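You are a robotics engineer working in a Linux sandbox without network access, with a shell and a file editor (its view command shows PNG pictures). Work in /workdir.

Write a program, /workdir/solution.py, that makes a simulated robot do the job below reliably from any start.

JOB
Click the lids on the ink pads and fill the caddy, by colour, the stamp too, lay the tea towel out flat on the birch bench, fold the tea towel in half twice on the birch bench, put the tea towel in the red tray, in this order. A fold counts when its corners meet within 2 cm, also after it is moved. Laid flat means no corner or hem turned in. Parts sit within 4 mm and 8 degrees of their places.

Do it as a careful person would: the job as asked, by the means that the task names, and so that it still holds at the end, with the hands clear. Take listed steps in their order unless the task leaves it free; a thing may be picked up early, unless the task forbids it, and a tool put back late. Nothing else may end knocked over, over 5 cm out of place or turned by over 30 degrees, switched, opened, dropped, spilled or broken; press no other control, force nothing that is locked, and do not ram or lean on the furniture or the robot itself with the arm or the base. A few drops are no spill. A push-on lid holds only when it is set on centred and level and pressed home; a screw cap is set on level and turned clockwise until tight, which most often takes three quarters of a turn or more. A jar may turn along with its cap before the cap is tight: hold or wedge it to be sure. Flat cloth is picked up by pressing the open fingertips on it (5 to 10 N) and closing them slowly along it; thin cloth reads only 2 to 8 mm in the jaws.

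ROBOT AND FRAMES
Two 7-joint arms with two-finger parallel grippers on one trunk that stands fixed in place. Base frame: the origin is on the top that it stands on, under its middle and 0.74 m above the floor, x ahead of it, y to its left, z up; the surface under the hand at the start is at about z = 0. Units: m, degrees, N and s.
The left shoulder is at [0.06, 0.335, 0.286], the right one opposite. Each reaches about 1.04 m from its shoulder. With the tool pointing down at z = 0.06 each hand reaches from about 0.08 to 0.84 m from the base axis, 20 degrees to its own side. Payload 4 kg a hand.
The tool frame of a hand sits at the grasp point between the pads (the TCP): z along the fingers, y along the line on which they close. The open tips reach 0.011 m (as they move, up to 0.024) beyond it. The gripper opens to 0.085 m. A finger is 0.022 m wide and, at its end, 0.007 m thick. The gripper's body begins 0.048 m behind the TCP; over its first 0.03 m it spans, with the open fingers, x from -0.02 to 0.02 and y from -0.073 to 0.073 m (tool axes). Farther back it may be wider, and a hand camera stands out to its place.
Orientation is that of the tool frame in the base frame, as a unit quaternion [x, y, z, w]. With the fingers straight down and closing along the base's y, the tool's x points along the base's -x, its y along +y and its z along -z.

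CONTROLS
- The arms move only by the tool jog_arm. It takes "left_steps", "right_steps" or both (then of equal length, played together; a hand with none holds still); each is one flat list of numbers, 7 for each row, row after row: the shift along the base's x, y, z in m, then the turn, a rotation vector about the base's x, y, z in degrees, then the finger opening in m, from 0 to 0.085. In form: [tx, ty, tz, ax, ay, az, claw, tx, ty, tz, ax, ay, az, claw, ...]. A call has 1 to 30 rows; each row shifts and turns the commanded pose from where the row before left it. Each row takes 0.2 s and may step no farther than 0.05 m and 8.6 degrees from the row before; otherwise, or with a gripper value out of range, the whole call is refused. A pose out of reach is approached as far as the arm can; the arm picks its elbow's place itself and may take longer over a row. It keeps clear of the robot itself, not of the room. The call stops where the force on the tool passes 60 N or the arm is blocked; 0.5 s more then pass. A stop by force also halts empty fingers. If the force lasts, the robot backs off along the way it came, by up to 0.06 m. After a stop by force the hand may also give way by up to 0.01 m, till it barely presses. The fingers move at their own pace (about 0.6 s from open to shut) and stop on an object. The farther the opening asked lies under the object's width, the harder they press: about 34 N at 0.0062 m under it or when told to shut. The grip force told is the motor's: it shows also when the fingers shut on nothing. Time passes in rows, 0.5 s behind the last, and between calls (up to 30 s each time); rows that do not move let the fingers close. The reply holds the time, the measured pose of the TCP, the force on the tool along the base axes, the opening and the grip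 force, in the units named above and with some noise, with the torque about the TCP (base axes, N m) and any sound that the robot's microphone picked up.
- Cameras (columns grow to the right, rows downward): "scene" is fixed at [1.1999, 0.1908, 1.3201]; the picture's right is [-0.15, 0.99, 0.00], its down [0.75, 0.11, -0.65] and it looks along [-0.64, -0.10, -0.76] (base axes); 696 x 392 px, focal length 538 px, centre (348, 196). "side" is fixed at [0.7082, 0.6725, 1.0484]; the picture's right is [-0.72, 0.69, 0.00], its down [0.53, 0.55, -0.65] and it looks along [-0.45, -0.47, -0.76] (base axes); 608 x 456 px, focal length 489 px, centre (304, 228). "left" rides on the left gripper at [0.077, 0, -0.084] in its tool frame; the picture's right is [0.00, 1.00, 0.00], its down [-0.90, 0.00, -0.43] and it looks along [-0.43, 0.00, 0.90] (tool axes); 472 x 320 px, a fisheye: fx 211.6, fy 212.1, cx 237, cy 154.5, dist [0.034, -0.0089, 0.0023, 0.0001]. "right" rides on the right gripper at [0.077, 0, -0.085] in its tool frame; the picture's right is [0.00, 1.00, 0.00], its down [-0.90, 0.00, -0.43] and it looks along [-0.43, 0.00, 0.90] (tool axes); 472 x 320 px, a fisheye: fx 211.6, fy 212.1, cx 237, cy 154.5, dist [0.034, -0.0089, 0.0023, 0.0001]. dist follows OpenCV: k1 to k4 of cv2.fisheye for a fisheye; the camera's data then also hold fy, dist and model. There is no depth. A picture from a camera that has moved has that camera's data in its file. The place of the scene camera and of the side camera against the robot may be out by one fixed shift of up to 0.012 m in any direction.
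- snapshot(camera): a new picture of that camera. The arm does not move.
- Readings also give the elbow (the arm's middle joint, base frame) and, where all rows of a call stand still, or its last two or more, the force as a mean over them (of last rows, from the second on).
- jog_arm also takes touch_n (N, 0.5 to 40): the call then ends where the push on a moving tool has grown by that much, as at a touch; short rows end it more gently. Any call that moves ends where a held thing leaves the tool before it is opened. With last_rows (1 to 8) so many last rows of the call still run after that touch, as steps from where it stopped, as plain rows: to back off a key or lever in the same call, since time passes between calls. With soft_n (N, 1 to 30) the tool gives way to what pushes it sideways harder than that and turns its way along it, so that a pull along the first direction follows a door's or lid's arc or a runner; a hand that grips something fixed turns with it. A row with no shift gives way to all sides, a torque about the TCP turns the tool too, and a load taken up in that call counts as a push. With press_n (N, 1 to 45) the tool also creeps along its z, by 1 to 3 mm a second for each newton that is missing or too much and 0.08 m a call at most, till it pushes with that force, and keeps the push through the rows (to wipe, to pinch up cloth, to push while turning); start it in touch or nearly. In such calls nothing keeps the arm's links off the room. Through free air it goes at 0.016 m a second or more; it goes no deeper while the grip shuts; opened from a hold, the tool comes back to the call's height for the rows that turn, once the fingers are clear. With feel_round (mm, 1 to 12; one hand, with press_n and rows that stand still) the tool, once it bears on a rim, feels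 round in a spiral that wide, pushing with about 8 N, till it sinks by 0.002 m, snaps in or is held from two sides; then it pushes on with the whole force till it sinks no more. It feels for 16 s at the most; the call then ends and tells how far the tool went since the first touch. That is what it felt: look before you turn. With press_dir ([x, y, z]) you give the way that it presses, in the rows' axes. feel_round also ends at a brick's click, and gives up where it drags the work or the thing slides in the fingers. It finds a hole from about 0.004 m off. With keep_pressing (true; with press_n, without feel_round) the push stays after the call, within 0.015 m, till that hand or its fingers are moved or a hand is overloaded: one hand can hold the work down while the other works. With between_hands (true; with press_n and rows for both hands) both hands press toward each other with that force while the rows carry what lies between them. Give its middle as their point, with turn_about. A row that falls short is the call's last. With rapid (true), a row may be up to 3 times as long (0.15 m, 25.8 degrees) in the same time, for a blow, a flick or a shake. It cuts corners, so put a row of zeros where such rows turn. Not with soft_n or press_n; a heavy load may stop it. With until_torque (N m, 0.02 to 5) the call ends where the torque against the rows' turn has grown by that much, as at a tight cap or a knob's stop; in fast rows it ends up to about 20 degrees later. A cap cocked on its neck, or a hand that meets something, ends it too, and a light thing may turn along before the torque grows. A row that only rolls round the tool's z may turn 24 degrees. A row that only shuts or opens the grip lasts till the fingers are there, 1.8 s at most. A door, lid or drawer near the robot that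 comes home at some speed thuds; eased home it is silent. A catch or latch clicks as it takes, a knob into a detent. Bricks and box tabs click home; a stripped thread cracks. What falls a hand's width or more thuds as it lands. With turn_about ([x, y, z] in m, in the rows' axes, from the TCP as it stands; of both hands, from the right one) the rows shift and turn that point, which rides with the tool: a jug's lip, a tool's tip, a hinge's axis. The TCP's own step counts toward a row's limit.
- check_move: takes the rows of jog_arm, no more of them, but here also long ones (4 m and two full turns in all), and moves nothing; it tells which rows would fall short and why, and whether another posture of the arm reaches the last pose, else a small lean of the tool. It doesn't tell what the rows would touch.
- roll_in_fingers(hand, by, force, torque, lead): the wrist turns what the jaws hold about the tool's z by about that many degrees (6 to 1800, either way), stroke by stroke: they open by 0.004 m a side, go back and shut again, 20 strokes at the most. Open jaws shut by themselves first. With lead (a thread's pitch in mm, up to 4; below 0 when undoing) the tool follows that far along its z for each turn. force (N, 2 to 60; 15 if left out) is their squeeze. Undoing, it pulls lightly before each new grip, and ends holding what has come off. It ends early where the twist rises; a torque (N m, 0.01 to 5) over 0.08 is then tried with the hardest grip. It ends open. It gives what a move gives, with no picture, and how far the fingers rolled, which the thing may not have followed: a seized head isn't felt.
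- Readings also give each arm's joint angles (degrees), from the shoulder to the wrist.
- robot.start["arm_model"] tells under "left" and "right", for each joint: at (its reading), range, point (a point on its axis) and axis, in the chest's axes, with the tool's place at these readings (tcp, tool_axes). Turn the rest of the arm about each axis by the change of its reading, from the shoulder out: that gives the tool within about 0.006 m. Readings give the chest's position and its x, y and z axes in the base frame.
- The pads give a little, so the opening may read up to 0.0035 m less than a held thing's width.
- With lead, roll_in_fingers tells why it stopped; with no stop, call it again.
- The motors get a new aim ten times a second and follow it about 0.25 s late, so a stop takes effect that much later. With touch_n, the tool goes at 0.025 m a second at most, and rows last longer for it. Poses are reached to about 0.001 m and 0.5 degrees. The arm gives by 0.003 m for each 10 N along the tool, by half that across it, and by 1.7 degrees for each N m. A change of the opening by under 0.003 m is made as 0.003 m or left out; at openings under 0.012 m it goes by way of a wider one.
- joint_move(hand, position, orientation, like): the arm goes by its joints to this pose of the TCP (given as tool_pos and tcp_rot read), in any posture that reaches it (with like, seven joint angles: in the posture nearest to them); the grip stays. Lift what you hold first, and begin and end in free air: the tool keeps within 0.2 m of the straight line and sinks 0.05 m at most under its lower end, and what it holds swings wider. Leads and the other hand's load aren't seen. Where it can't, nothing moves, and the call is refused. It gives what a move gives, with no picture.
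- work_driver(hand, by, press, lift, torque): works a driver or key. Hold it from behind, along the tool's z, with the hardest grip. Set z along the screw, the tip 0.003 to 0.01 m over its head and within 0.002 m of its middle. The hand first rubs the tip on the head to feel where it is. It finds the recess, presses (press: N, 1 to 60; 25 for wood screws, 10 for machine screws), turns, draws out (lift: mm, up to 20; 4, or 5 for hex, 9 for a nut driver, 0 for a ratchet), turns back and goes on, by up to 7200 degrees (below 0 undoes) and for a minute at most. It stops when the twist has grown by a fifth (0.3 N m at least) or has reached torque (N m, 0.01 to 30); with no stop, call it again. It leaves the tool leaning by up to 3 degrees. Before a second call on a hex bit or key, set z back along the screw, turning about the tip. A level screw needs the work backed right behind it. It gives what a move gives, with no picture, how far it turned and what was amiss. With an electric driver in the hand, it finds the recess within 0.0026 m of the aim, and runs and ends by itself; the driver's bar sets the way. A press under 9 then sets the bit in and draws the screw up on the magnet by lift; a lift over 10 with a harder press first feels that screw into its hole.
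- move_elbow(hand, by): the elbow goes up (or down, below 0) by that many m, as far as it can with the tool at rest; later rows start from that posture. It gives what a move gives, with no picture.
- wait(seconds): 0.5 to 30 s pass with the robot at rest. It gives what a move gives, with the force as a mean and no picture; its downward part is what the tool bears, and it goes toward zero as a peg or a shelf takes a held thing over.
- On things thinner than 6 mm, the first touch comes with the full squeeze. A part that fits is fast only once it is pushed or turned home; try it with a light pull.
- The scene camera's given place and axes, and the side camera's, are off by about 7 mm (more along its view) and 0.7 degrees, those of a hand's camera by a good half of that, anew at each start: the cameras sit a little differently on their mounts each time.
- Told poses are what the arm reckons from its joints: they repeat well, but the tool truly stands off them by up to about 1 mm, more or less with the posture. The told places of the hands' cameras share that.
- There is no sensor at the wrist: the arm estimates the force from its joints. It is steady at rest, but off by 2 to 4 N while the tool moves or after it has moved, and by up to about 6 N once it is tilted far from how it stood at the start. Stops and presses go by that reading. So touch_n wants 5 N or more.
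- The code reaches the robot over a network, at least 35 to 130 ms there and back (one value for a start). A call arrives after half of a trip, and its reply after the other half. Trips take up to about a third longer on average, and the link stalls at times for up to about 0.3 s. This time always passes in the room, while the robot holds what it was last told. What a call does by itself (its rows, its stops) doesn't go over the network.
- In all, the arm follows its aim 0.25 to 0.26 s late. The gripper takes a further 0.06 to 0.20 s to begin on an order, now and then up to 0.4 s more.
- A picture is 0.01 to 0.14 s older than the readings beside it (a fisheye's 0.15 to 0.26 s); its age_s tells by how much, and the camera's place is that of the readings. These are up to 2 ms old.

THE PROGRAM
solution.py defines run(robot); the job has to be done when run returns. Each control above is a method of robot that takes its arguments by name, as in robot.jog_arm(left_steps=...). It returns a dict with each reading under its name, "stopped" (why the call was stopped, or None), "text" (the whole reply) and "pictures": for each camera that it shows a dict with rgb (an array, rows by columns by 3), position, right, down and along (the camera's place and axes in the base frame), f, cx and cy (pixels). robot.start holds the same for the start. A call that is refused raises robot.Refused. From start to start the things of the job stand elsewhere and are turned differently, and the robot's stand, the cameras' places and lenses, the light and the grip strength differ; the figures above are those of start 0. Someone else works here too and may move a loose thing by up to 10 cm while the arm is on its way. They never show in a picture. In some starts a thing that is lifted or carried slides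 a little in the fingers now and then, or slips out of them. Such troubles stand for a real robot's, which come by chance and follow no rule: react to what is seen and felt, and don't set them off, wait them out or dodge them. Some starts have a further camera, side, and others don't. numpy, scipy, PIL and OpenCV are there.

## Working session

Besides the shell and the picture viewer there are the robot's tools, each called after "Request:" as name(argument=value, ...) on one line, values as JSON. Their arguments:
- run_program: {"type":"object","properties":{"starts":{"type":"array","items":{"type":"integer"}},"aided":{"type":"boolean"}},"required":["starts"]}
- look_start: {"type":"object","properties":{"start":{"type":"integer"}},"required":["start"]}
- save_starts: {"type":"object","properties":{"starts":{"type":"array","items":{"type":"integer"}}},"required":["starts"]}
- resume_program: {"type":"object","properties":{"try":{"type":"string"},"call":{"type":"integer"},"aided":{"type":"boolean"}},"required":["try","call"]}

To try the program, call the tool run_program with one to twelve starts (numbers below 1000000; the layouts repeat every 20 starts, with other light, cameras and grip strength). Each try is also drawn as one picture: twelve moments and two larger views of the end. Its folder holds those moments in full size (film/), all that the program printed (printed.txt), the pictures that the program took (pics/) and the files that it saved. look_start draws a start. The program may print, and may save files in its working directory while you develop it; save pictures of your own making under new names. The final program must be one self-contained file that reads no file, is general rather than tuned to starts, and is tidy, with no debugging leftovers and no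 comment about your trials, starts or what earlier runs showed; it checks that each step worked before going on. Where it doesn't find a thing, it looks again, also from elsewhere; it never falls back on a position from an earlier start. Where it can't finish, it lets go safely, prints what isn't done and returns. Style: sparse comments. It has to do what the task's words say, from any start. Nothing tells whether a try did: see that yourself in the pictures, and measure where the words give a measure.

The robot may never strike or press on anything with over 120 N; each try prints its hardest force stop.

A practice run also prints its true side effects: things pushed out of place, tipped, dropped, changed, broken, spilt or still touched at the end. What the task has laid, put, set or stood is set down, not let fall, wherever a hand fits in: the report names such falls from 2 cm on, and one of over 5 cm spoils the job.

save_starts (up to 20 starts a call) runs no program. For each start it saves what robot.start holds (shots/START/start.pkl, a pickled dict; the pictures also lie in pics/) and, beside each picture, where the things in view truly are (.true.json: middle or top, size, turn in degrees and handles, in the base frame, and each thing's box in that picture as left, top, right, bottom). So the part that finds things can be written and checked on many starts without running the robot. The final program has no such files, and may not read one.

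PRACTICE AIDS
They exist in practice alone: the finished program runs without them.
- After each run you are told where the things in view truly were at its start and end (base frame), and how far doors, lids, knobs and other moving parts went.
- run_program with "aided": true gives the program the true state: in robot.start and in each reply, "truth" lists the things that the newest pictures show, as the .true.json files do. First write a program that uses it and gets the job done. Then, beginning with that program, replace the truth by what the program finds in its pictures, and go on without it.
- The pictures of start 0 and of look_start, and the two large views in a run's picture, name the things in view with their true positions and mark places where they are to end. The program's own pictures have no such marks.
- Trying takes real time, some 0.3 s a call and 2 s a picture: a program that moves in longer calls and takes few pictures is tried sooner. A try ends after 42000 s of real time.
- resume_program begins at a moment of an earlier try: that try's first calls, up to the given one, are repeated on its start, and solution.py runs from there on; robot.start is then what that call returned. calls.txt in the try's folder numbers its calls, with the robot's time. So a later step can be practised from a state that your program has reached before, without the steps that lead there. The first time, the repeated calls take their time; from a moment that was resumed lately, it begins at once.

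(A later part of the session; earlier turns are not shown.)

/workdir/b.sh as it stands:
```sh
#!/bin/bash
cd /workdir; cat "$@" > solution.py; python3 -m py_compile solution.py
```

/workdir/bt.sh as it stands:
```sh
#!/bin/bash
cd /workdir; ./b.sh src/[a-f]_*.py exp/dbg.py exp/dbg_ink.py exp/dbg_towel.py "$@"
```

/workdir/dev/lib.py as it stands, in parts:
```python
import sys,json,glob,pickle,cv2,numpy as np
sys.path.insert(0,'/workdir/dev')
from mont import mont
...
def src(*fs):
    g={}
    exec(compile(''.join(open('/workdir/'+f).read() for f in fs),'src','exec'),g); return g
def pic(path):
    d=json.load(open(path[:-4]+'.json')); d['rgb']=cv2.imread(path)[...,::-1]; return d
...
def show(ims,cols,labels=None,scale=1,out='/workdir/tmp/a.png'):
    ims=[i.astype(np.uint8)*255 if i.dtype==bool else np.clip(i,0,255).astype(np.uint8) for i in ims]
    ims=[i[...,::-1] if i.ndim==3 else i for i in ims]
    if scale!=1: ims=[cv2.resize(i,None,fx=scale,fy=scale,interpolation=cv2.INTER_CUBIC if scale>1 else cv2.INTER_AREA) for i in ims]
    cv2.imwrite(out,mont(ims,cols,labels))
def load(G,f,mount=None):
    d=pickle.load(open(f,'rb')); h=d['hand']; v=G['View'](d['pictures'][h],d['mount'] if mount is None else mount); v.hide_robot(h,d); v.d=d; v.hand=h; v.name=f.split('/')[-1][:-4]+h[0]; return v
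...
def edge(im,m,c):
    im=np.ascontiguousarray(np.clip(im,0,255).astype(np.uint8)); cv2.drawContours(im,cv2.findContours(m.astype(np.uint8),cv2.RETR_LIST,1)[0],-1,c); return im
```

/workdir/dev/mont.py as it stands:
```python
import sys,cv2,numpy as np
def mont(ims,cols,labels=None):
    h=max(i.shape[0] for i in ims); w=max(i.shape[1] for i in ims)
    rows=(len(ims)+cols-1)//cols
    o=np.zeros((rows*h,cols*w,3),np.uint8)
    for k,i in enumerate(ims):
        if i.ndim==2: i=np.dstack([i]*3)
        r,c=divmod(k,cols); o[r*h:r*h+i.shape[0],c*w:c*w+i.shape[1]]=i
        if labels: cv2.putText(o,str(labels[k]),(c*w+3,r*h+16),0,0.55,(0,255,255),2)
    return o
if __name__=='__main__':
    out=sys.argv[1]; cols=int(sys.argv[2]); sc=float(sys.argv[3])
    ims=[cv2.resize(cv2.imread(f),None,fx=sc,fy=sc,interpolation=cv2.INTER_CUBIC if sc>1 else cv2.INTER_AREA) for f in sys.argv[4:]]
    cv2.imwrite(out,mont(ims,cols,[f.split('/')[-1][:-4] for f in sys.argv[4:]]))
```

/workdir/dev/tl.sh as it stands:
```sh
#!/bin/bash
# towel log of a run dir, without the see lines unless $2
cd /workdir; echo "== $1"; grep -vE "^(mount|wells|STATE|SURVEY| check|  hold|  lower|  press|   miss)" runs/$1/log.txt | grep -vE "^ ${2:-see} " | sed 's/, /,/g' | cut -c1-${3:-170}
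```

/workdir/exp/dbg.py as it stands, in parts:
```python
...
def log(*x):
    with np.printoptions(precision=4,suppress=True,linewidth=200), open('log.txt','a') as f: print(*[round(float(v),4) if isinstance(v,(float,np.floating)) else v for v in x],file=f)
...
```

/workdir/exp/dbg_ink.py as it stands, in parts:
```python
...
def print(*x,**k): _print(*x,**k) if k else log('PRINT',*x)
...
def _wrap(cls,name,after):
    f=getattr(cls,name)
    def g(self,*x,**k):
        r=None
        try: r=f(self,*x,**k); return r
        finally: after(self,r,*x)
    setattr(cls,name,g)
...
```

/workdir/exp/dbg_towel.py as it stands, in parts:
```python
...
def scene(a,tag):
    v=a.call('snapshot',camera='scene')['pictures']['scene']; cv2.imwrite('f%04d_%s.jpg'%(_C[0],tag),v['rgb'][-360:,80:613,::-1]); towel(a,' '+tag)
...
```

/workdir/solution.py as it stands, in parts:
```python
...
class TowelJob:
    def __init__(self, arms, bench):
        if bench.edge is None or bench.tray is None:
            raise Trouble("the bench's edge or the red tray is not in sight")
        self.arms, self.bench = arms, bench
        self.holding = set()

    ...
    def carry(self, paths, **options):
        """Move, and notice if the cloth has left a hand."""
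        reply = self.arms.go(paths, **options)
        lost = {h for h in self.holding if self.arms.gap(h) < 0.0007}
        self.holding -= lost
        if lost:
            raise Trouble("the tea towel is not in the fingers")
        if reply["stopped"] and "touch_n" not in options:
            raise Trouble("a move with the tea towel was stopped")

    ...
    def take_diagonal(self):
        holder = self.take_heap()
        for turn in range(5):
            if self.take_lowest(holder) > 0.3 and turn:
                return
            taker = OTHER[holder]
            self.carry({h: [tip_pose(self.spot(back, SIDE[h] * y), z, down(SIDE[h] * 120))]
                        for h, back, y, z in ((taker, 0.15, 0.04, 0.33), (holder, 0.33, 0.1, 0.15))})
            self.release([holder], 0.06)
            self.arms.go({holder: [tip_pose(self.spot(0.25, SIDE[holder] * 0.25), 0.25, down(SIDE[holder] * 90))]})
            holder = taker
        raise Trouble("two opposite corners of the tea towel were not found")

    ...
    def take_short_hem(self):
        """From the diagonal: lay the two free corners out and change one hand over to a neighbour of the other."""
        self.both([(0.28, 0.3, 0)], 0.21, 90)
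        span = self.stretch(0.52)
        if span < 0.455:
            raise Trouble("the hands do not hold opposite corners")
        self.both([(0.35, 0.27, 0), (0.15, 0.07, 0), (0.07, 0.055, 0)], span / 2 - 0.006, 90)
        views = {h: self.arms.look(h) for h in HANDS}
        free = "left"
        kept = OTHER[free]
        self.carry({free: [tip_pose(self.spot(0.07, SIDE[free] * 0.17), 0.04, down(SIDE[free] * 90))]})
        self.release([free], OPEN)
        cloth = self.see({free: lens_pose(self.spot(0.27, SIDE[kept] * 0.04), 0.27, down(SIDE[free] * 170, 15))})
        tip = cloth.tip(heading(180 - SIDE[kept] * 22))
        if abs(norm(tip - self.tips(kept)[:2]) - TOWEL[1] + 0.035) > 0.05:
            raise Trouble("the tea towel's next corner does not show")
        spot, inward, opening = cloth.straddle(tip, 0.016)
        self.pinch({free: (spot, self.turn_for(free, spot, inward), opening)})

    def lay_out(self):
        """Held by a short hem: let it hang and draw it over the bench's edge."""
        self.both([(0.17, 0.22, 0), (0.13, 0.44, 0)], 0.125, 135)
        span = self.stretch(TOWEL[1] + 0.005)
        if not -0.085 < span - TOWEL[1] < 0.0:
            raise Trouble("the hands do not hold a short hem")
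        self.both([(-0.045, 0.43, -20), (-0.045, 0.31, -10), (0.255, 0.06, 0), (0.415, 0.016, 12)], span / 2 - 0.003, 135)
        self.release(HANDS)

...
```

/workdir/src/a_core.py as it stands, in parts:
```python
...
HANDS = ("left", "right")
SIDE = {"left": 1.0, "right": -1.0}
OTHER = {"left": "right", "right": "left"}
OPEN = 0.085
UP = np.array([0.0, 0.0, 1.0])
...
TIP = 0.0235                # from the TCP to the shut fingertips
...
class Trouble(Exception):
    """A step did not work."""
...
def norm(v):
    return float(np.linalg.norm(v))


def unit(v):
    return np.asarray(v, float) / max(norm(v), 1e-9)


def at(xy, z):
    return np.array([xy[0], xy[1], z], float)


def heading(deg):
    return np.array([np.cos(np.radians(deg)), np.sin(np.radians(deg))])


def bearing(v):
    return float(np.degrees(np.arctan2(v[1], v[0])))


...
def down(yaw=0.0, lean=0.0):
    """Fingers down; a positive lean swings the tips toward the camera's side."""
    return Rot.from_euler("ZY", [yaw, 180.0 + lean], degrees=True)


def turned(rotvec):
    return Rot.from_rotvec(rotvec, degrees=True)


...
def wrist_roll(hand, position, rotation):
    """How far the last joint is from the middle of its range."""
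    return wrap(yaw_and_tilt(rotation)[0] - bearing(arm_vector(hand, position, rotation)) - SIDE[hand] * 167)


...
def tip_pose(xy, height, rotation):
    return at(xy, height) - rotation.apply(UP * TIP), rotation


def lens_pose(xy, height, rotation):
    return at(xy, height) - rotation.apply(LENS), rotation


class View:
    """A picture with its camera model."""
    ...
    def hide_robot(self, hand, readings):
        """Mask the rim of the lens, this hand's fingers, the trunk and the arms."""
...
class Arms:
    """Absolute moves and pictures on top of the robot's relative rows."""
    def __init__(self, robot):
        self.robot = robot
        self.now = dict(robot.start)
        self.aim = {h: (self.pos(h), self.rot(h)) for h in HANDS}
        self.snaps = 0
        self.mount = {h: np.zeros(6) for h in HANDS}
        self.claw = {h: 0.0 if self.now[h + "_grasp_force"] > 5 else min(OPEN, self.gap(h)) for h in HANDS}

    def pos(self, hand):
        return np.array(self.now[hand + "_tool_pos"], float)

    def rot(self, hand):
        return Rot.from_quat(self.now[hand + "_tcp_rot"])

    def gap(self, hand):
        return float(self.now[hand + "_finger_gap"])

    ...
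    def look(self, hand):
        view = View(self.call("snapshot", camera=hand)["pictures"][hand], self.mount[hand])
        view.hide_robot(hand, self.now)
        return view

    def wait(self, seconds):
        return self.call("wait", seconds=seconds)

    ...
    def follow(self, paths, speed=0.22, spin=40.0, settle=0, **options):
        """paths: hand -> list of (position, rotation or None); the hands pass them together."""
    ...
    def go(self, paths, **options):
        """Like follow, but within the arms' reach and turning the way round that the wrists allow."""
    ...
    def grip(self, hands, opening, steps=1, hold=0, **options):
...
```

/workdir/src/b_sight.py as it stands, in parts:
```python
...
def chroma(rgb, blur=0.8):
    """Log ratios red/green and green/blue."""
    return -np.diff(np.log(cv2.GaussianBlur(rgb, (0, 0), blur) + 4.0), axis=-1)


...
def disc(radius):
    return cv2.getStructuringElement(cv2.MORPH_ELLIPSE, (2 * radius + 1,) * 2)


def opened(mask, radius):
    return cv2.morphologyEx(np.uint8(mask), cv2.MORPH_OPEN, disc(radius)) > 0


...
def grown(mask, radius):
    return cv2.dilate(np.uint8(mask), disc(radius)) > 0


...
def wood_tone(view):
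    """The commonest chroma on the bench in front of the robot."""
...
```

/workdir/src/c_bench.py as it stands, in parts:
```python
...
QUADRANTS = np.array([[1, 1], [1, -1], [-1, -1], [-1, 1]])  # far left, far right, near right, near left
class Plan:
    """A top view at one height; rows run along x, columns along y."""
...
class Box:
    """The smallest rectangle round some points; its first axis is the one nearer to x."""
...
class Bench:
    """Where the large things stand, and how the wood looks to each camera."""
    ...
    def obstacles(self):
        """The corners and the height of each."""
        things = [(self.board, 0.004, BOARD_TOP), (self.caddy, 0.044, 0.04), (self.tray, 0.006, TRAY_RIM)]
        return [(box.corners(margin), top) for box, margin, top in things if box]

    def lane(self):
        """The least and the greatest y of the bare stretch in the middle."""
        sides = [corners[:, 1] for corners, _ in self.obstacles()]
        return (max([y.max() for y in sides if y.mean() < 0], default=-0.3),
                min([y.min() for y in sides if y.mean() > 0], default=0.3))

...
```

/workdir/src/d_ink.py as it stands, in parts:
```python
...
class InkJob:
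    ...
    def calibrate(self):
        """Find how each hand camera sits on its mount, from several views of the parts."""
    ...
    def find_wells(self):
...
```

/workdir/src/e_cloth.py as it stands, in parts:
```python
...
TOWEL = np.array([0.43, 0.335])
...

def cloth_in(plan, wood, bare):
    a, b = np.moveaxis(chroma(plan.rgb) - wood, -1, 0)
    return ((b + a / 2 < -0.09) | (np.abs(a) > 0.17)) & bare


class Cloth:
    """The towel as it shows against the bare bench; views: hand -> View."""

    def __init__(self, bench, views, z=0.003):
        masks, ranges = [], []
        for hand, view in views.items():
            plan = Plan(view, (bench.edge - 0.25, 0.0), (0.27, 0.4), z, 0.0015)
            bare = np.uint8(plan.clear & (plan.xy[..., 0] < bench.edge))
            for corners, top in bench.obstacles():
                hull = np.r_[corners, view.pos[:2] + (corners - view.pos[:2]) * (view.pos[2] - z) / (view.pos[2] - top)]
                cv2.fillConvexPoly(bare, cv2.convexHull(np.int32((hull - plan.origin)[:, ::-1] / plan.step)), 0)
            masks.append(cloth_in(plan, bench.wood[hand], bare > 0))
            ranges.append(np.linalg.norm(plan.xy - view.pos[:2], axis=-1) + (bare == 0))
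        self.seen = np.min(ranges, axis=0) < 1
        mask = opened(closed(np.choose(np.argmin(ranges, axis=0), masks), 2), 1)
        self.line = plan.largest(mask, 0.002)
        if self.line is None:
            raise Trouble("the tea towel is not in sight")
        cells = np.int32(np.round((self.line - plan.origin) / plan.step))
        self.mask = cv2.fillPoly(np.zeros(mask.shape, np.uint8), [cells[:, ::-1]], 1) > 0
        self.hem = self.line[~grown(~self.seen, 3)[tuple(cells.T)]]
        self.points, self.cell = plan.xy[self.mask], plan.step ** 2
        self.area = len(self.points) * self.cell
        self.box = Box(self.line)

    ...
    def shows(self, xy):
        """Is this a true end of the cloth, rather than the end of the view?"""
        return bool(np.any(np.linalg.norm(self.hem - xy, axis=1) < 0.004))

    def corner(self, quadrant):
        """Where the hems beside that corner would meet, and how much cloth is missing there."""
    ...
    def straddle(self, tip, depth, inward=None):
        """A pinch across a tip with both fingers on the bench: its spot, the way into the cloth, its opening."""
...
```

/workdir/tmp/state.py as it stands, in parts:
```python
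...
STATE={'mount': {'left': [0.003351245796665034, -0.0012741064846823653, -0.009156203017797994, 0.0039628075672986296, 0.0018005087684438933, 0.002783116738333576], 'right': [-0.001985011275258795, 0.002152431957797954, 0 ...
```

Request:
resume_program(try="runs/019_start0", call=45, aided=true)

```text
start 0: the program ran to its end; ended at 103 s after 11 calls; force stops 0; side effects: towel is still touched; picture: runs/020_start0/film.png
truly, at the start (base frame, m): round ink pad middle [0.352, -0.387, 0.02], turned 90.0 degrees; round ink pad middle [0.413, -0.222, 0.02], turned -4.0 degrees; round ink pad middle [0.511, -0.285, 0.02], turned -11.0 degrees; round ink pad middle [0.349, -0.221, 0.02], turned -155.0 degrees; star stamp middle [0.41, -0.331, 0.031], turned 76.0 degrees; ink pad lid middle [0.472, -0.229, 0.014], turned 96.0 degrees; ink pad lid middle [0.418, -0.428, 0.014], turned -73.0 degrees; ink pad lid middle [0.352, -0.315, 0.014], turned -90.0 degrees; ink pad lid middle [0.523, -0.5, 0.008], turned -140.0 degrees; tea towel middle [0.275, 0.039, 0.023], its own corners [[0.381, 0.094, 0.001], [0.293, 0.033, 0.001], [0.182, 0.112, 0.001], [0.245, 0.072, 0.019]], 17% lying open; birch bench top [0.165, 0.03, 0.0], turned 90.0 degrees; towel tray top [0.301, 0.362, 0.004], turned 81.0 degrees; red tray middle [0.301, 0.362, 0.018], turned 81.0 degrees; ink board middle [0.36, -0.315, 0.003], turned 90.0 degrees; ink caddy middle [0.258, -0.315, 0.013], turned 90.0 degrees
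truly, at the end (base frame, m): round ink pad middle [0.352, -0.387, 0.02], turned 90.0 degrees; round ink pad middle [0.413, -0.222, 0.02], turned -4.0 degrees; round ink pad middle [0.511, -0.285, 0.02], turned -11.0 degrees; round ink pad middle [0.349, -0.221, 0.02], turned -155.0 degrees; star stamp middle [0.41, -0.331, 0.031], turned 76.0 degrees; ink pad lid middle [0.472, -0.229, 0.014], turned 96.0 degrees; ink pad lid middle [0.418, -0.428, 0.014], turned -73.0 degrees; ink pad lid middle [0.352, -0.315, 0.014], turned -90.0 degrees; ink pad lid middle [0.523, -0.5, 0.008], turned -140.0 degrees; tea towel middle [0.261, 0.011, 0.066], its own corners [[0.386, -0.063, 0.004], [0.255, -0.004, 0.001], [0.151, 0.074, 0.253], [0.281, 0.068, 0.016]], 18% lying open; birch bench top [0.165, 0.03, 0.0], turned 90.0 degrees; towel tray top [0.301, 0.362, 0.004], turned 81.0 degrees; ink board middle [0.36, -0.315, 0.003], turned 90.0 degrees; ink caddy middle [0.258, -0.315, 0.013], turned 90.0 degrees; yellow t-shirt middle [0.209, -0.57, 0.032], its own corners (two of the hem, then the upper outer ends) [[0.205, -0.491, 0.001], [0.213, -0.563, 0.001], [0.111, -0.619, 0.001], [0.286, -0.515, 0.001]], the middle of its top edge [0.187, -0.654, 0.005], 20% lying open; red tray middle [0.301, 0.362, 0.018], turned 81.0 degrees
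```

```bash
cd /workdir && cat > dev/l.sh <<'E'
#!/bin/bash
# l.sh cols scale [skip]
cd /workdir; d=$(ls runs | sort -V | tail -1); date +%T; dev/tl.sh $d ${3:-xx}; python3 dev/mont.py tmp/a.png ${1:-3} ${2:-0.8} runs/$d/f*.jpg
E
chmod +x dev/l.sh; dev/l.sh 3 0.9
```

```text
07:03:31
== 020_start0
 start c 46 t 88.9 [[275,-27,31],[480,11,53],[390,66,341],[410,52,70]] 0.13 0.353
 hang c 48 t 92.0 [[449,-92,81],[382,-66,212],[427,-4,546],[499,-4,291]] 0.09 0.571
 shake c 50 t 96.8 [[434,-97,83],[434,-79,206],[427,-4,546],[485,8,292]] 0.09 0.571
 trail c 52 t 98.2 [[517,-90,84],[502,-78,207],[477,-4,544],[552,14,298]] 0.09 0.573
 trail c 54 t 100.9 [[386,-63,4],[230,-14,18],[260,44,384],[328,45,109]] 0.11 0.395
 trail c 56 t 102.8 [[386,-63,4],[255,-4,1],[151,74,253],[281,67,16]] 0.18 0.265
```

View /workdir/tmp/a.png

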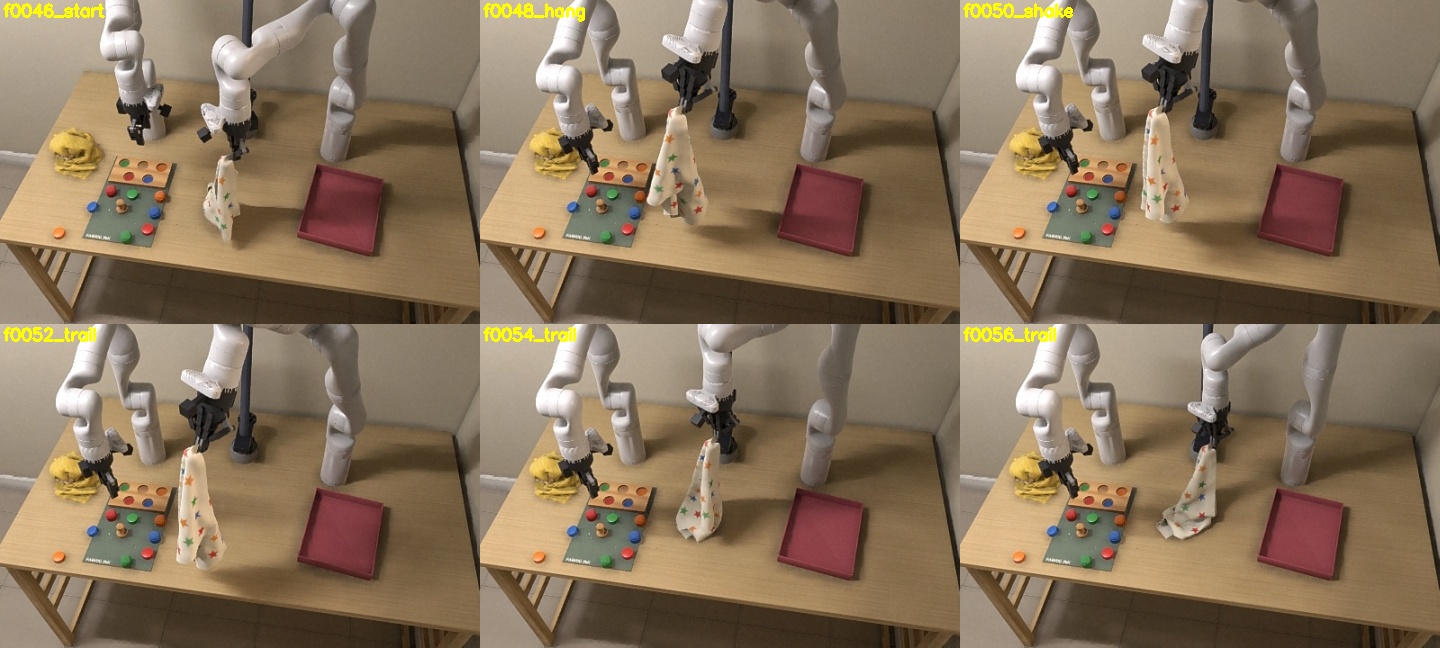

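```bash
cd /workdir && cat >> dev/lib.py <<'E'
def bench_of(G,run):
    import re
    S=eval(re.search(r'^STATE (.*)',open(f'/workdir/runs/{run}/log.txt').read(),re.M)[1]); b=G['Bench'].__new__(G['Bench'])
    b.wood={h:np.array(m) for h,m in S['wood'].items()}; b.edge=S['edge']
    for k in('board','caddy','tray'): setattr(b,k,G['Box'](np.array(S[k])))
    return b
ALL=lambda:src(*sorted(f[9:] for f in glob.glob('/workdir/src/[a-f]_*.py')))
E
cat > tmp/t.py <<'E'
import sys; sys.path.insert(0,'dev')
from lib import *
G=ALL(); globals().update(G)
ims=[]
for r,n in (('019_start11',37),('019_start0',91),('014_start18',None),('019_start0',27)):
    v=load(G,f'runs/{r}/v{n:04d}.pkl') if n else View(pic('shots/18/pics/000_left.png'))
    if not n: v.hide_robot('left',pickle.load(open('shots/18/start.pkl','rb')))
    w=wood_tone(v); c=chroma(v.rgb)-w; print(w)
    L=np.log(v.rgb.mean(-1)+4)
    ims+=[v.rgb,128+500*c[...,0],128+500*c[...,1]]
show(ims,3,scale=0.9)
E
python3 tmp/t.py
```

```text
[0.2034 0.3604]
[0.1967 0.3462]
[0.1581 0.2401]
[0.1962 0.3457]
```

View /workdir/tmp/a.png

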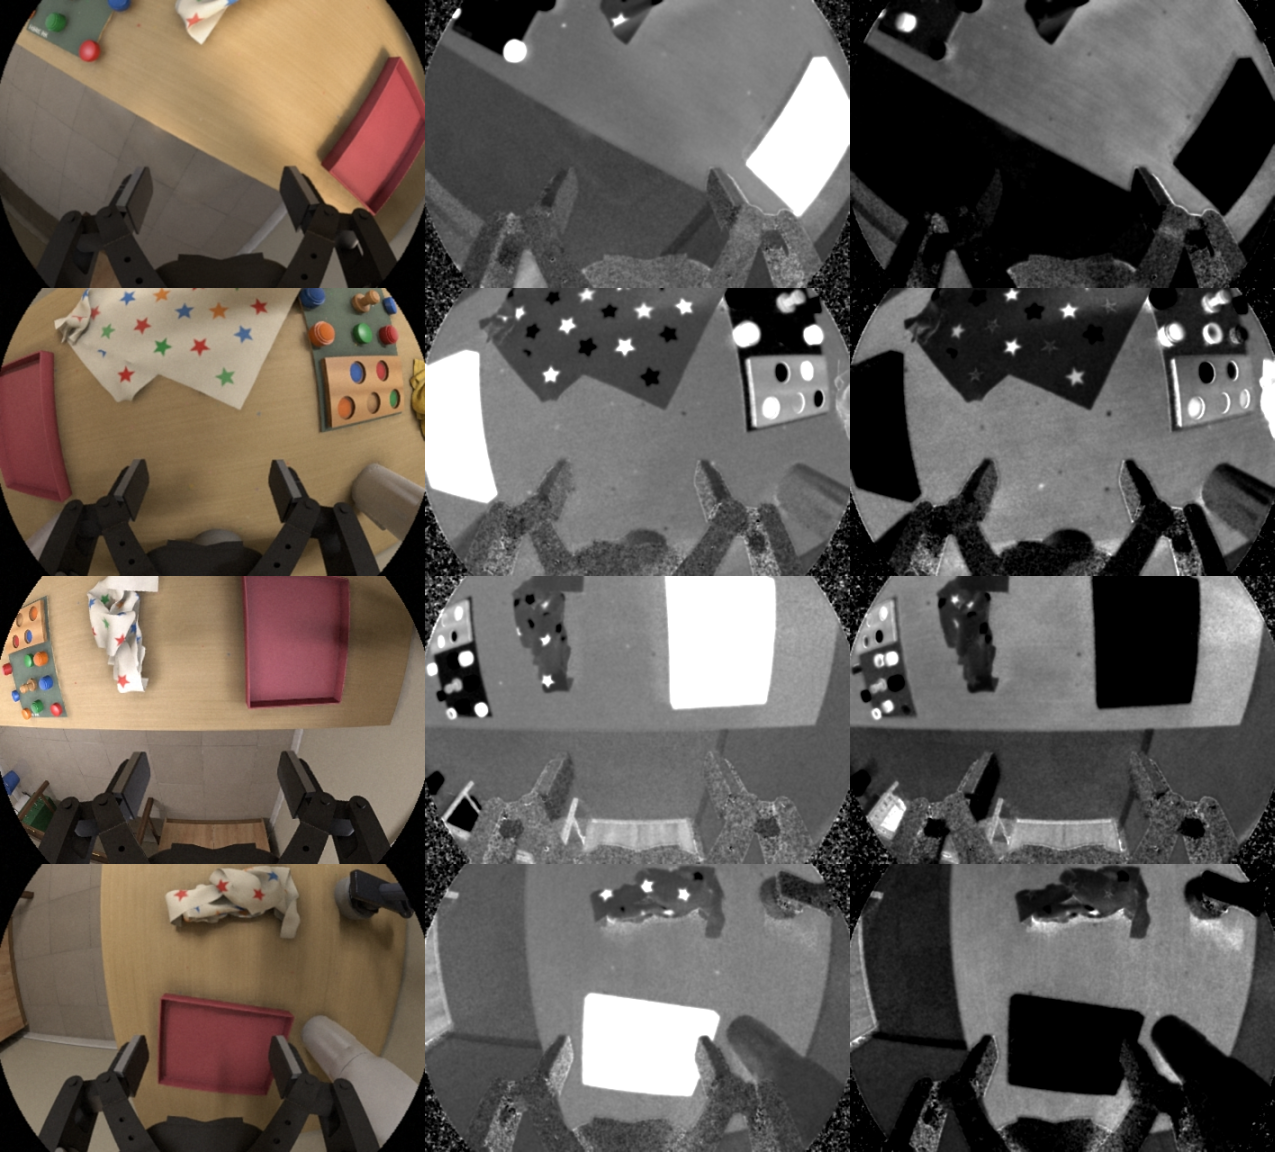

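```bash
cd /workdir && python3 - <<'E'
s=open('src/e_cloth.py').read()
i=s.index('def cloth_in'); j=s.index('class Cloth')
s=s[:i]+'''def cloth_in(plan, wood, bare):
    """Light tints the wood gradually, while the cloth begins with a sharp step to a cooler colour."""
    a, b = np.moveaxis(chroma(plan.rgb) - wood, -1, 0)
    warmth = cv2.medianBlur(np.float32(b + a / 2), 3)
    stars = opened((np.abs(a + 0.04) > 0.26) & bare, 2)
    plain = bare & ~grown(stars, 4)
    high, low = cv2.dilate(np.where(plain, warmth, -1), disc(5)), cv2.erode(np.where(plain, warmth, 1), disc(5))
    step, share = plain & (high - low > 0.11), (warmth - low) / np.maximum(high - low, 0.01)
    cool = opened(step & (share < 0.45) & (low < -0.08) | plain & (warmth < -0.19), 1) | stars
    warm = step & (share > 0.65) & (warmth > -0.13) | ~grown(cool, 30)
    relief = np.uint8(np.where(bare, np.clip(100 + 300 * warmth, 0, 170), 255))
    labels = cv2.watershed(np.dstack([relief] * 3), np.int32(np.select([~bare, cool, warm], [3, 1, 2])))
    return (labels == 1) | (labels < 0) & (share < 0.5) & bare


'''+s[j:]
open('src/e_cloth.py','w').write(s)
E
cat > dev/masks.py <<'E'
import sys; sys.path.insert(0,'/workdir/dev')
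from lib import *
import os
G=ALL(); globals().update(G)
def cloth(r,n):
    b=bench_of(G,r); V=[load(G,f) for f in (f'runs/{r}/v{k:04d}.pkl' for k in (n-1,n)) if os.path.exists(f)]
    c=Cloth(b,{v.hand:v for v in V}); P=[Plan(v,(b.edge-0.25,0),(0.27,0.4),0.003,0.0015) for v in V]
    k=np.argmin([np.linalg.norm(p.xy-v.pos[:2],axis=-1)+~p.clear for p,v in zip(P,V)],0)
    c.im=np.choose(k[...,None],[p.rgb for p in P]); c.plan=P[0]; c.views=V; c.bench=b; return c
def crop(c,im,size=None):
    ij=np.argwhere(c.mask); m=(ij.min(0)+ij.max(0))/2; size=size or int(np.ptp(ij,axis=0).max()+30)
    return cv2.resize(cv2.getRectSubPix(im,(size,size),(float(m[1]),float(m[0]))),(300,300),interpolation=cv2.INTER_CUBIC)
if __name__=='__main__':
    ims=[];L=[]
    for a in sys.argv[2:]:
        r,_,ns=a.partition(':')
        for n in [int(x) for x in ns.split(',')] if ns else [int(f[-13:-9]) for f in sorted(glob.glob(f'runs/{r}/f*_plan.jpg'))]:
            try: c=cloth(r,n)
            except Trouble as e: print(r,n,e); continue
            ims.append(crop(c,edge(c.im,c.mask,(255,0,255)))); L.append(f'{r[9:]}:{n}')
    show(ims,int(sys.argv[1]),L)
E
python3 dev/masks.py 5 019_start0:28,37,63,91,105 019_start11:28,37 019_start15:28,38,62
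```

```text
(no output)
```

View /workdir/tmp/a.png

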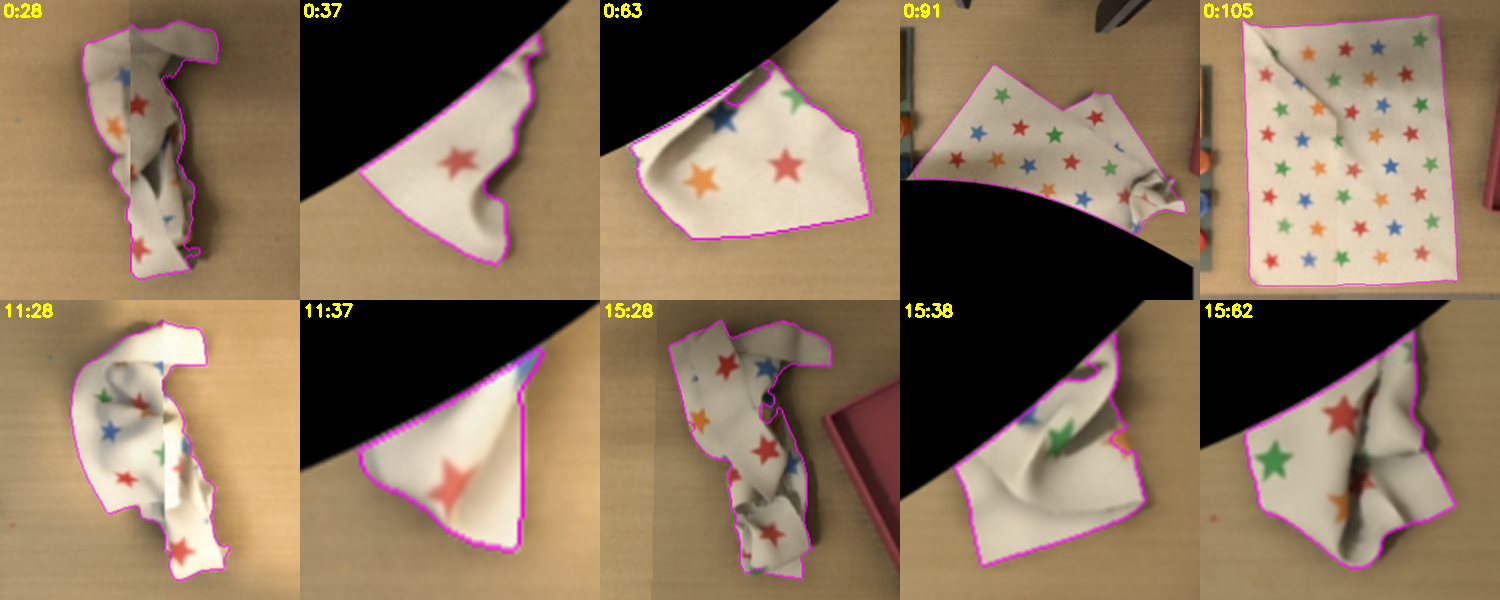

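```bash
cd /workdir && python3 - <<'E'
s=open('src/e_cloth.py').read()
s=s.replace("""        self.hem = self.line[~grown(~self.seen, 3)[tuple(cells.T)]]""","""        self.hem = self.line[~grown(hidden, 2)[tuple(cells.T)]]""")
s=s.replace("""        self.seen = np.min(ranges, axis=0) < 1
""","""        hidden = (np.min(ranges, axis=0) >= 1) & (plan.xy[..., 0] < bench.edge)
""")
open('src/e_cloth.py','w').write(s)
E
cat > src/f_towel.py <<'E'


# ---------------------------------------------------------------- handling the towel

class TowelJob:
    def __init__(self, arms, bench):
        if bench.edge is None or bench.tray is None:
            raise Trouble("the bench's edge or the red tray is not in sight")
        self.arms, self.bench = arms, bench
        self.holding = set()

    def spot(self, back, aside=0.0):
        """So far from the bench's front edge and from the middle of the bare lane."""
        low, high = self.bench.lane()
        spare = max((high - low - TOWEL[1]) / 2 - 0.03, 0.0)
        return np.array([self.bench.edge - back, np.clip(0.0, (low + high) / 2 - spare, (low + high) / 2 + spare) + aside])

    # Looking

    def see(self, stations, z=0.003):
        self.arms.go({h: [pose] for h, pose in stations.items()}, settle=1)
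        return Cloth(self.bench, {h: self.arms.look(h) for h in stations}, z)

    def overview(self, centre, height=0.38, z=0.003):
        for hand in HANDS:
            self.arms.claw[hand] = OPEN
        return self.see({h: lens_pose(centre + [0, SIDE[h] * 0.1], height, down(SIDE[h] * 90, 12)) for h in HANDS}, z)

    def aside(self, hand):
        return tip_pose(self.spot(0.15, SIDE[hand] * 0.3), 0.22, down(SIDE[hand] * 45))

    # Handling

    def carry(self, paths, **options):
        """Move, and notice if the cloth has left a hand."""
        reply = self.arms.go(paths, **options)
        lost = {h for h in self.holding if self.arms.gap(h) < 0.0007}
        self.holding -= lost
        if lost:
            raise Trouble("the tea towel is not in the fingers")
        if reply["stopped"] and "touch_n" not in options:
            raise Trouble("a move with the tea towel was stopped")

    def sweep(self, stops, span, yaw, lean=0.0, turn=0.0, **options):
        """Both hands abreast, mirroring each other, through stops of place, height and pitch."""
        frame = turned(UP * turn)
        self.carry({h: [tip_pose(xy + heading(turn + 90) * SIDE[h] * span / 2, z, frame * turned([0, pitch, 0]) * down(SIDE[h] * yaw, lean))
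                        for xy, z, pitch in stops] for h in HANDS}, **options)

    def pinch(self, grips, slack=0.0):
        """grips: hand -> spot, rotation, opening; two hands close in by slack as their pinches take up cloth."""
        arms = self.arms
        for hand, (_, _, opening) in grips.items():
            arms.claw[hand] = opening
        for height, speed in ((0.07, 0.22), (0.006, 0.08)):
            paths = {h: [tip_pose(spot, height + 0.011 * norm(r.apply(UP)[:2]), r)] for h, (spot, r, _) in grips.items()}
            self.carry(paths, speed=speed)
        middle, rows = np.mean([grip[0] for grip in grips.values()], axis=0), {}
        for hand, (spot, _, opening) in grips.items():
            step = at(unit(middle - spot), 0.0) * slack / 10
            rows[hand] = [np.r_[np.zeros(6), opening]] * 5 + [np.r_[step, np.zeros(4)]] * (5 if slack else 0) + [np.zeros(7)] * 2
            arms.claw[hand] = 0.0
        arms.rows(rows, press_n=7)
        if any(arms.now[h + "_grasp_force"] < 15 for h in grips):
            arms.wait(0.5)
        self.holding |= set(grips)
        self.carry({h: [(arms.aim[h][0] + UP * 0.03, None)] for h in grips})

    def pinch_tip(self, hand, cloth, tip, depth):
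        spot, inward, opening = cloth.straddle(tip, depth)
        rotation = down(bearing(-inward))
        if abs(wrist_roll(hand, at(spot, TIP), rotation)) > 155:
            rotation = down(bearing(inward))
        self.pinch({hand: (spot, rotation, opening)})

    def release(self, hands, opening=0.04, away=(0.0, 0.0)):
        self.arms.grip(hands, opening)
        self.holding -= set(hands)
        self.arms.follow({h: [(self.arms.aim[h][0] + at(away, z), None) for z in (0.02, 0.07)] for h in hands}, speed=0.12)

    def tips(self, hand):
        return self.arms.pos(hand) + self.arms.rot(hand).apply(UP * TIP)

    def span(self):
        return norm(self.tips("left") - self.tips("right"))

    def stretch(self, most):
        """Draw the hands apart till the cloth between them is taut."""
        step = unit(self.tips("left") - self.tips("right")) * (most - self.span()) / 2
        self.carry({h: [(self.arms.aim[h][0] + SIDE[h] * step, None)] for h in HANDS}, touch_n=5, speed=0.025)
        return self.span()

    def put_down(self):
        hands = sorted(self.holding)
        if hands:
            self.arms.go({h: [tip_pose(self.spot(0.22, SIDE[h] * 0.09 * (len(hands) - 1)), 0.05, down(SIDE[h] * 20))
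                              if h in hands else self.aside(h)] for h in HANDS}, speed=0.15)
            self.release(hands)

    # Spreading

    def take_heap(self):
        cloth = self.overview(self.spot(0.23, 0.02))

        def merit(tip):
            room = min(-Box(corners).depth(tip) for corners, top in self.bench.obstacles() if top > 0.01)
            return norm(tip - cloth.points.mean(0)) + 3 * min(room, self.bench.edge + 0.03 - tip[0], tip[0] - 0.07, 0.055)

        tip = max((cloth.tip(heading(angle)) for angle in range(0, 360, 20)), key=merit)
        hand = "left" if tip[1] < -0.03 else "right"
        self.arms.go({OTHER[hand]: [self.aside(OTHER[hand])]})
        self.pinch_tip(hand, cloth, tip, 0.022)
        return hand

    def take_lowest(self, holder):
        """Let the towel hang, trail its lowest tip on the bench and pinch that with the other hand."""
        taker, side = OTHER[holder], SIDE[holder]
        path = [tip_pose(self.spot(back, side * y), z, down(side * 150)) for back, y, z in (
            (0.2, 0.0, 0.36), (0.05, -0.02, 0.54), (0.27, 0.03, 0.35), (0.38, 0.06, 0.23))]
        self.arms.claw[taker] = OPEN
        self.carry({holder: path[:2], taker: [self.aside(taker)] * 2})
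        self.carry({holder: path[2:]}, speed=0.2)
        tip = self.spot(0.12, -side * 0.01)
        for height in (0.3, 0.26, 0.26):
            above = tip
            cloth = self.see({taker: lens_pose(above, height, down(-side * 15, 18))})
            tip = cloth.tip(heading(-side * 12))
            if cloth.shows(tip) and norm(tip - above) < 0.09:
                break
        self.pinch_tip(taker, cloth, tip, 0.019)

    def take_diagonal(self):
        """Hand over hand, till the hands hold opposite corners; tells the hand with the newer grip."""
        holder = self.take_heap()
        for turn in range(6):
            taker = OTHER[holder]
            self.take_lowest(holder)
            span = min(self.span(), 0.4)
            self.sweep([(self.spot(0.25), 0.22, 0)], span, 90, turn=SIDE[holder] * 40)
            self.sweep([(self.spot(0.27), 0.3, 0)], span, 90)
            if self.stretch(0.525) > 0.49 - 0.005 * turn:
                return taker
            self.carry({h: [tip_pose(self.spot(back, SIDE[h] * y), z, down(SIDE[h] * 130))]
                        for h, back, y, z in ((taker, 0.17, 0.04, 0.36), (holder, 0.3, 0.15, 0.2))})
            self.release([holder], 0.06, [0, SIDE[holder] * 0.04])
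            holder = taker
        raise Trouble("two opposite corners of the tea towel were not found")

    def take_short_hem(self, kept):
        """Lay the two hanging corners out; the one nearer to the kept hand ends that hand's short hem."""
        free = OTHER[kept]
        self.sweep([(self.spot(back), z, 0) for back, z in ((0.35, 0.27), (0.15, 0.07), (0.07, 0.055))], self.span() - 0.012, 90)
        self.carry({free: [tip_pose(self.spot(0.07, SIDE[free] * 0.2), 0.05, down(SIDE[free] * 90))]})
        self.release([free], 0.06)
        self.arms.claw[free] = OPEN
        cloth = self.see({free: lens_pose(self.spot(0.27, SIDE[kept] * 0.04), 0.27, down(SIDE[free] * 170, 15))})
        tip = cloth.tip(heading(180 - SIDE[kept] * 22))
        if abs(norm(tip - self.tips(kept)[:2]) - TOWEL[1] + 0.035) > 0.05:
            raise Trouble("the tea towel's next corner does not show")
        self.pinch_tip(free, cloth, tip, 0.016)

    def lay_out(self):
        """Held by a short hem: let it hang and draw it in over the bench's edge."""
        self.sweep([(self.spot(0.17), 0.22, 0), (self.spot(0.13), 0.44, 0)], 0.24, 135)
        span = self.stretch(TOWEL[1] + 0.005)
        if not -0.085 < span - TOWEL[1] < 0.0:
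            raise Trouble("the hands do not hold a short hem")
        self.sweep([(self.spot(back), z, pitch) for back, z, pitch in (
            (-0.045, 0.43, -20), (-0.045, 0.31, -10), (0.255, 0.06, 0), (0.425, 0.016, 15))], span - 0.006, 135)
        self.release(HANDS)

    def spread(self):
        self.take_short_hem(self.take_diagonal())
        self.lay_out()
        return self.overview(self.spot(0.235))

    # Folding

    def fold_lengthwise(self, cloth):
        """Lift it by the middles of the short hems, so that the halves hang together, and lay it on its side."""
        corners = np.array([cloth.corner(q)[0] for q in QUADRANTS])
        ends = {"left": corners[:2].mean(0), "right": corners[2:].mean(0)}
        grips = {}
        for hand, end in ends.items():
            inward = unit(ends[OTHER[hand]] - end)
            hem = cloth.line[np.argmin(np.linalg.norm(cloth.line - end, axis=1))]
            grips[hand] = end + inward * ((hem - end) @ inward + 0.014), down(bearing(-inward)), 0.045
        self.pinch(grips)
        span, drop = self.span(), TOWEL[1] / 2
        self.carry({h: [(self.arms.aim[h][0] + UP * drop, None)] for h in HANDS}, speed=0.15)
        self.sweep([(self.spot(0.235, y), z, 0) for y, z in (
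            (0.15, drop + 0.02), (0.11, drop - 0.015), (0.0, 0.5 * drop), (-0.5 * drop + 0.015, 0.012))], span, 90, turn=-90, speed=0.13)
        self.release(HANDS, 0.025, [0, -0.035])
        return self.overview(self.spot(0.235))

    def take_far_corners(self, cloth, depth):
        cloth = self.overview(cloth.box.corners()[:2].mean(0) - [0.03, 0], 0.27, 0.006)
        grips = {}
        for hand in HANDS:
            outward = unit(np.array([1, SIDE[hand]]) @ cloth.box.axes)
            spot, _, opening = cloth.straddle(cloth.tip(outward), depth, -outward)
            grips[hand] = spot, down(bearing(-outward), -15), opening
        self.pinch(grips, slack=1.4 * depth)

    def fold_across(self, cloth):
        """Hang it by the far end, lay the lower half out toward the robot and bring the held end back onto the other."""
        depth = 0.016
        self.take_far_corners(cloth, depth)
        span = self.span()
        self.sweep([(self.spot(back), z, pitch) for back, z, pitch in (
            (0.1, 0.22, 0), (0.14, 0.44, -10), (-0.045, 0.44, -25), (-0.045, 0.32, -20), (0.37, 0.17, 0), (0.26, 0.18, 0), (0.16, 0.11, -15))],
            span, 225, -15, speed=0.18)
        lower = Cloth(self.bench, {h: self.arms.look(h) for h in HANDS}, 0.005)
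        left, right = (lower.tip(heading(SIDE[h] * 40)) for h in HANDS)
        turn = bearing(left - right) - 90
        goal = (left + right) / 2 - heading(turn) * 0.7 * depth
        self.sweep([(goal - heading(turn) * 0.012, 0.045, 0), (goal, 0.014, 0)], span, 225, -15, turn, speed=0.08)
        self.release(HANDS)
        return self.overview(goal - [0.1, 0], 0.3, 0.006)

    def put_in_tray(self, cloth):
        depth, tray = 0.021, self.bench.tray
        self.take_far_corners(cloth, depth)
        span, length = self.span(), TOWEL[0] / 2
        start = (self.tips("left") + self.tips("right"))[:2] / 2
        self.sweep([(start - [0.05, 0], 0.14, 0), (start - [0.11, 0], length + 0.06, 0)], span, 225, -15, speed=0.15)
        self.sweep([(tray.centre + tray.axes[0] * x, z, 0) for x, z in (
            (-0.11, length + 0.06), (-0.115, length + 0.005), (-0.05, 0.8 * length), (0.05, 0.4 * length), (length / 2 - 0.7 * depth, 0.014))],
            span, 225, -15, bearing(tray.axes[0]), speed=0.15)
        self.release(HANDS, 0.03)
E
cat >> exp/dbg_towel.py <<'E'
_wrap(TowelJob,'take_far_corners',lambda s,r,*x:(wrist(s.arms,'got'),scene(s.arms,'got')))
def wrist(a,tag,hands=HANDS):
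    cv2.imwrite('f%04d_%s.jpg'%(_C[0]+1,tag),np.hstack([a.look(h).rgb[:,106:366,::-1] for h in hands]))
def report(c):
    try: log('SHAPE area %.3f'%(c.area/TOWEL.prod()),np.round(c.box.half*2000),[(np.round(p*1000).tolist(),round(m*1000)) for p,m in map(c.corner,QUADRANTS)])
    except Trouble as e: log('SHAPE',e)
    return c
_rel=TowelJob.release
def _release(s,hands,*x):
    if len(hands)==2: scene(s.arms,'prerelease')
    _rel(s,hands,*x)
TowelJob.release=_release
def begin(robot):
    a=Arms(robot); b=Bench(a); i=InkJob(a,b); i.calibrate(); i.find_wells(); state(a,b); return a,b,TowelJob(a,b)
def state(a,b):
    log('STATE',repr(dict(mount={h:m.tolist() for h,m in a.mount.items()},wood={h:m.tolist() for h,m in b.wood.items()},edge=float(b.edge),**{k:getattr(b,k).corners().tolist() for k in('board','caddy','tray')})))
E
cat > exp/r_t1.py <<'E'
def run(robot):
    a,b,t=begin(robot)
    try:
        c=report(t.spread()); c=report(t.fold_lengthwise(c)); c=report(t.fold_across(c)); t.put_in_tray(c)
        a.go({'right':[t.aside('right')]}); a.go({'left':[lens_pose(b.tray.centre,0.28,down(90,20))]}); wrist(a,'end',['left']); scene(a,'end')
    except Trouble as e: log('TROUBLE',e); scene(a,'trouble')
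E
./bt.sh exp/r_t1.py
```

```text
(no output)
```

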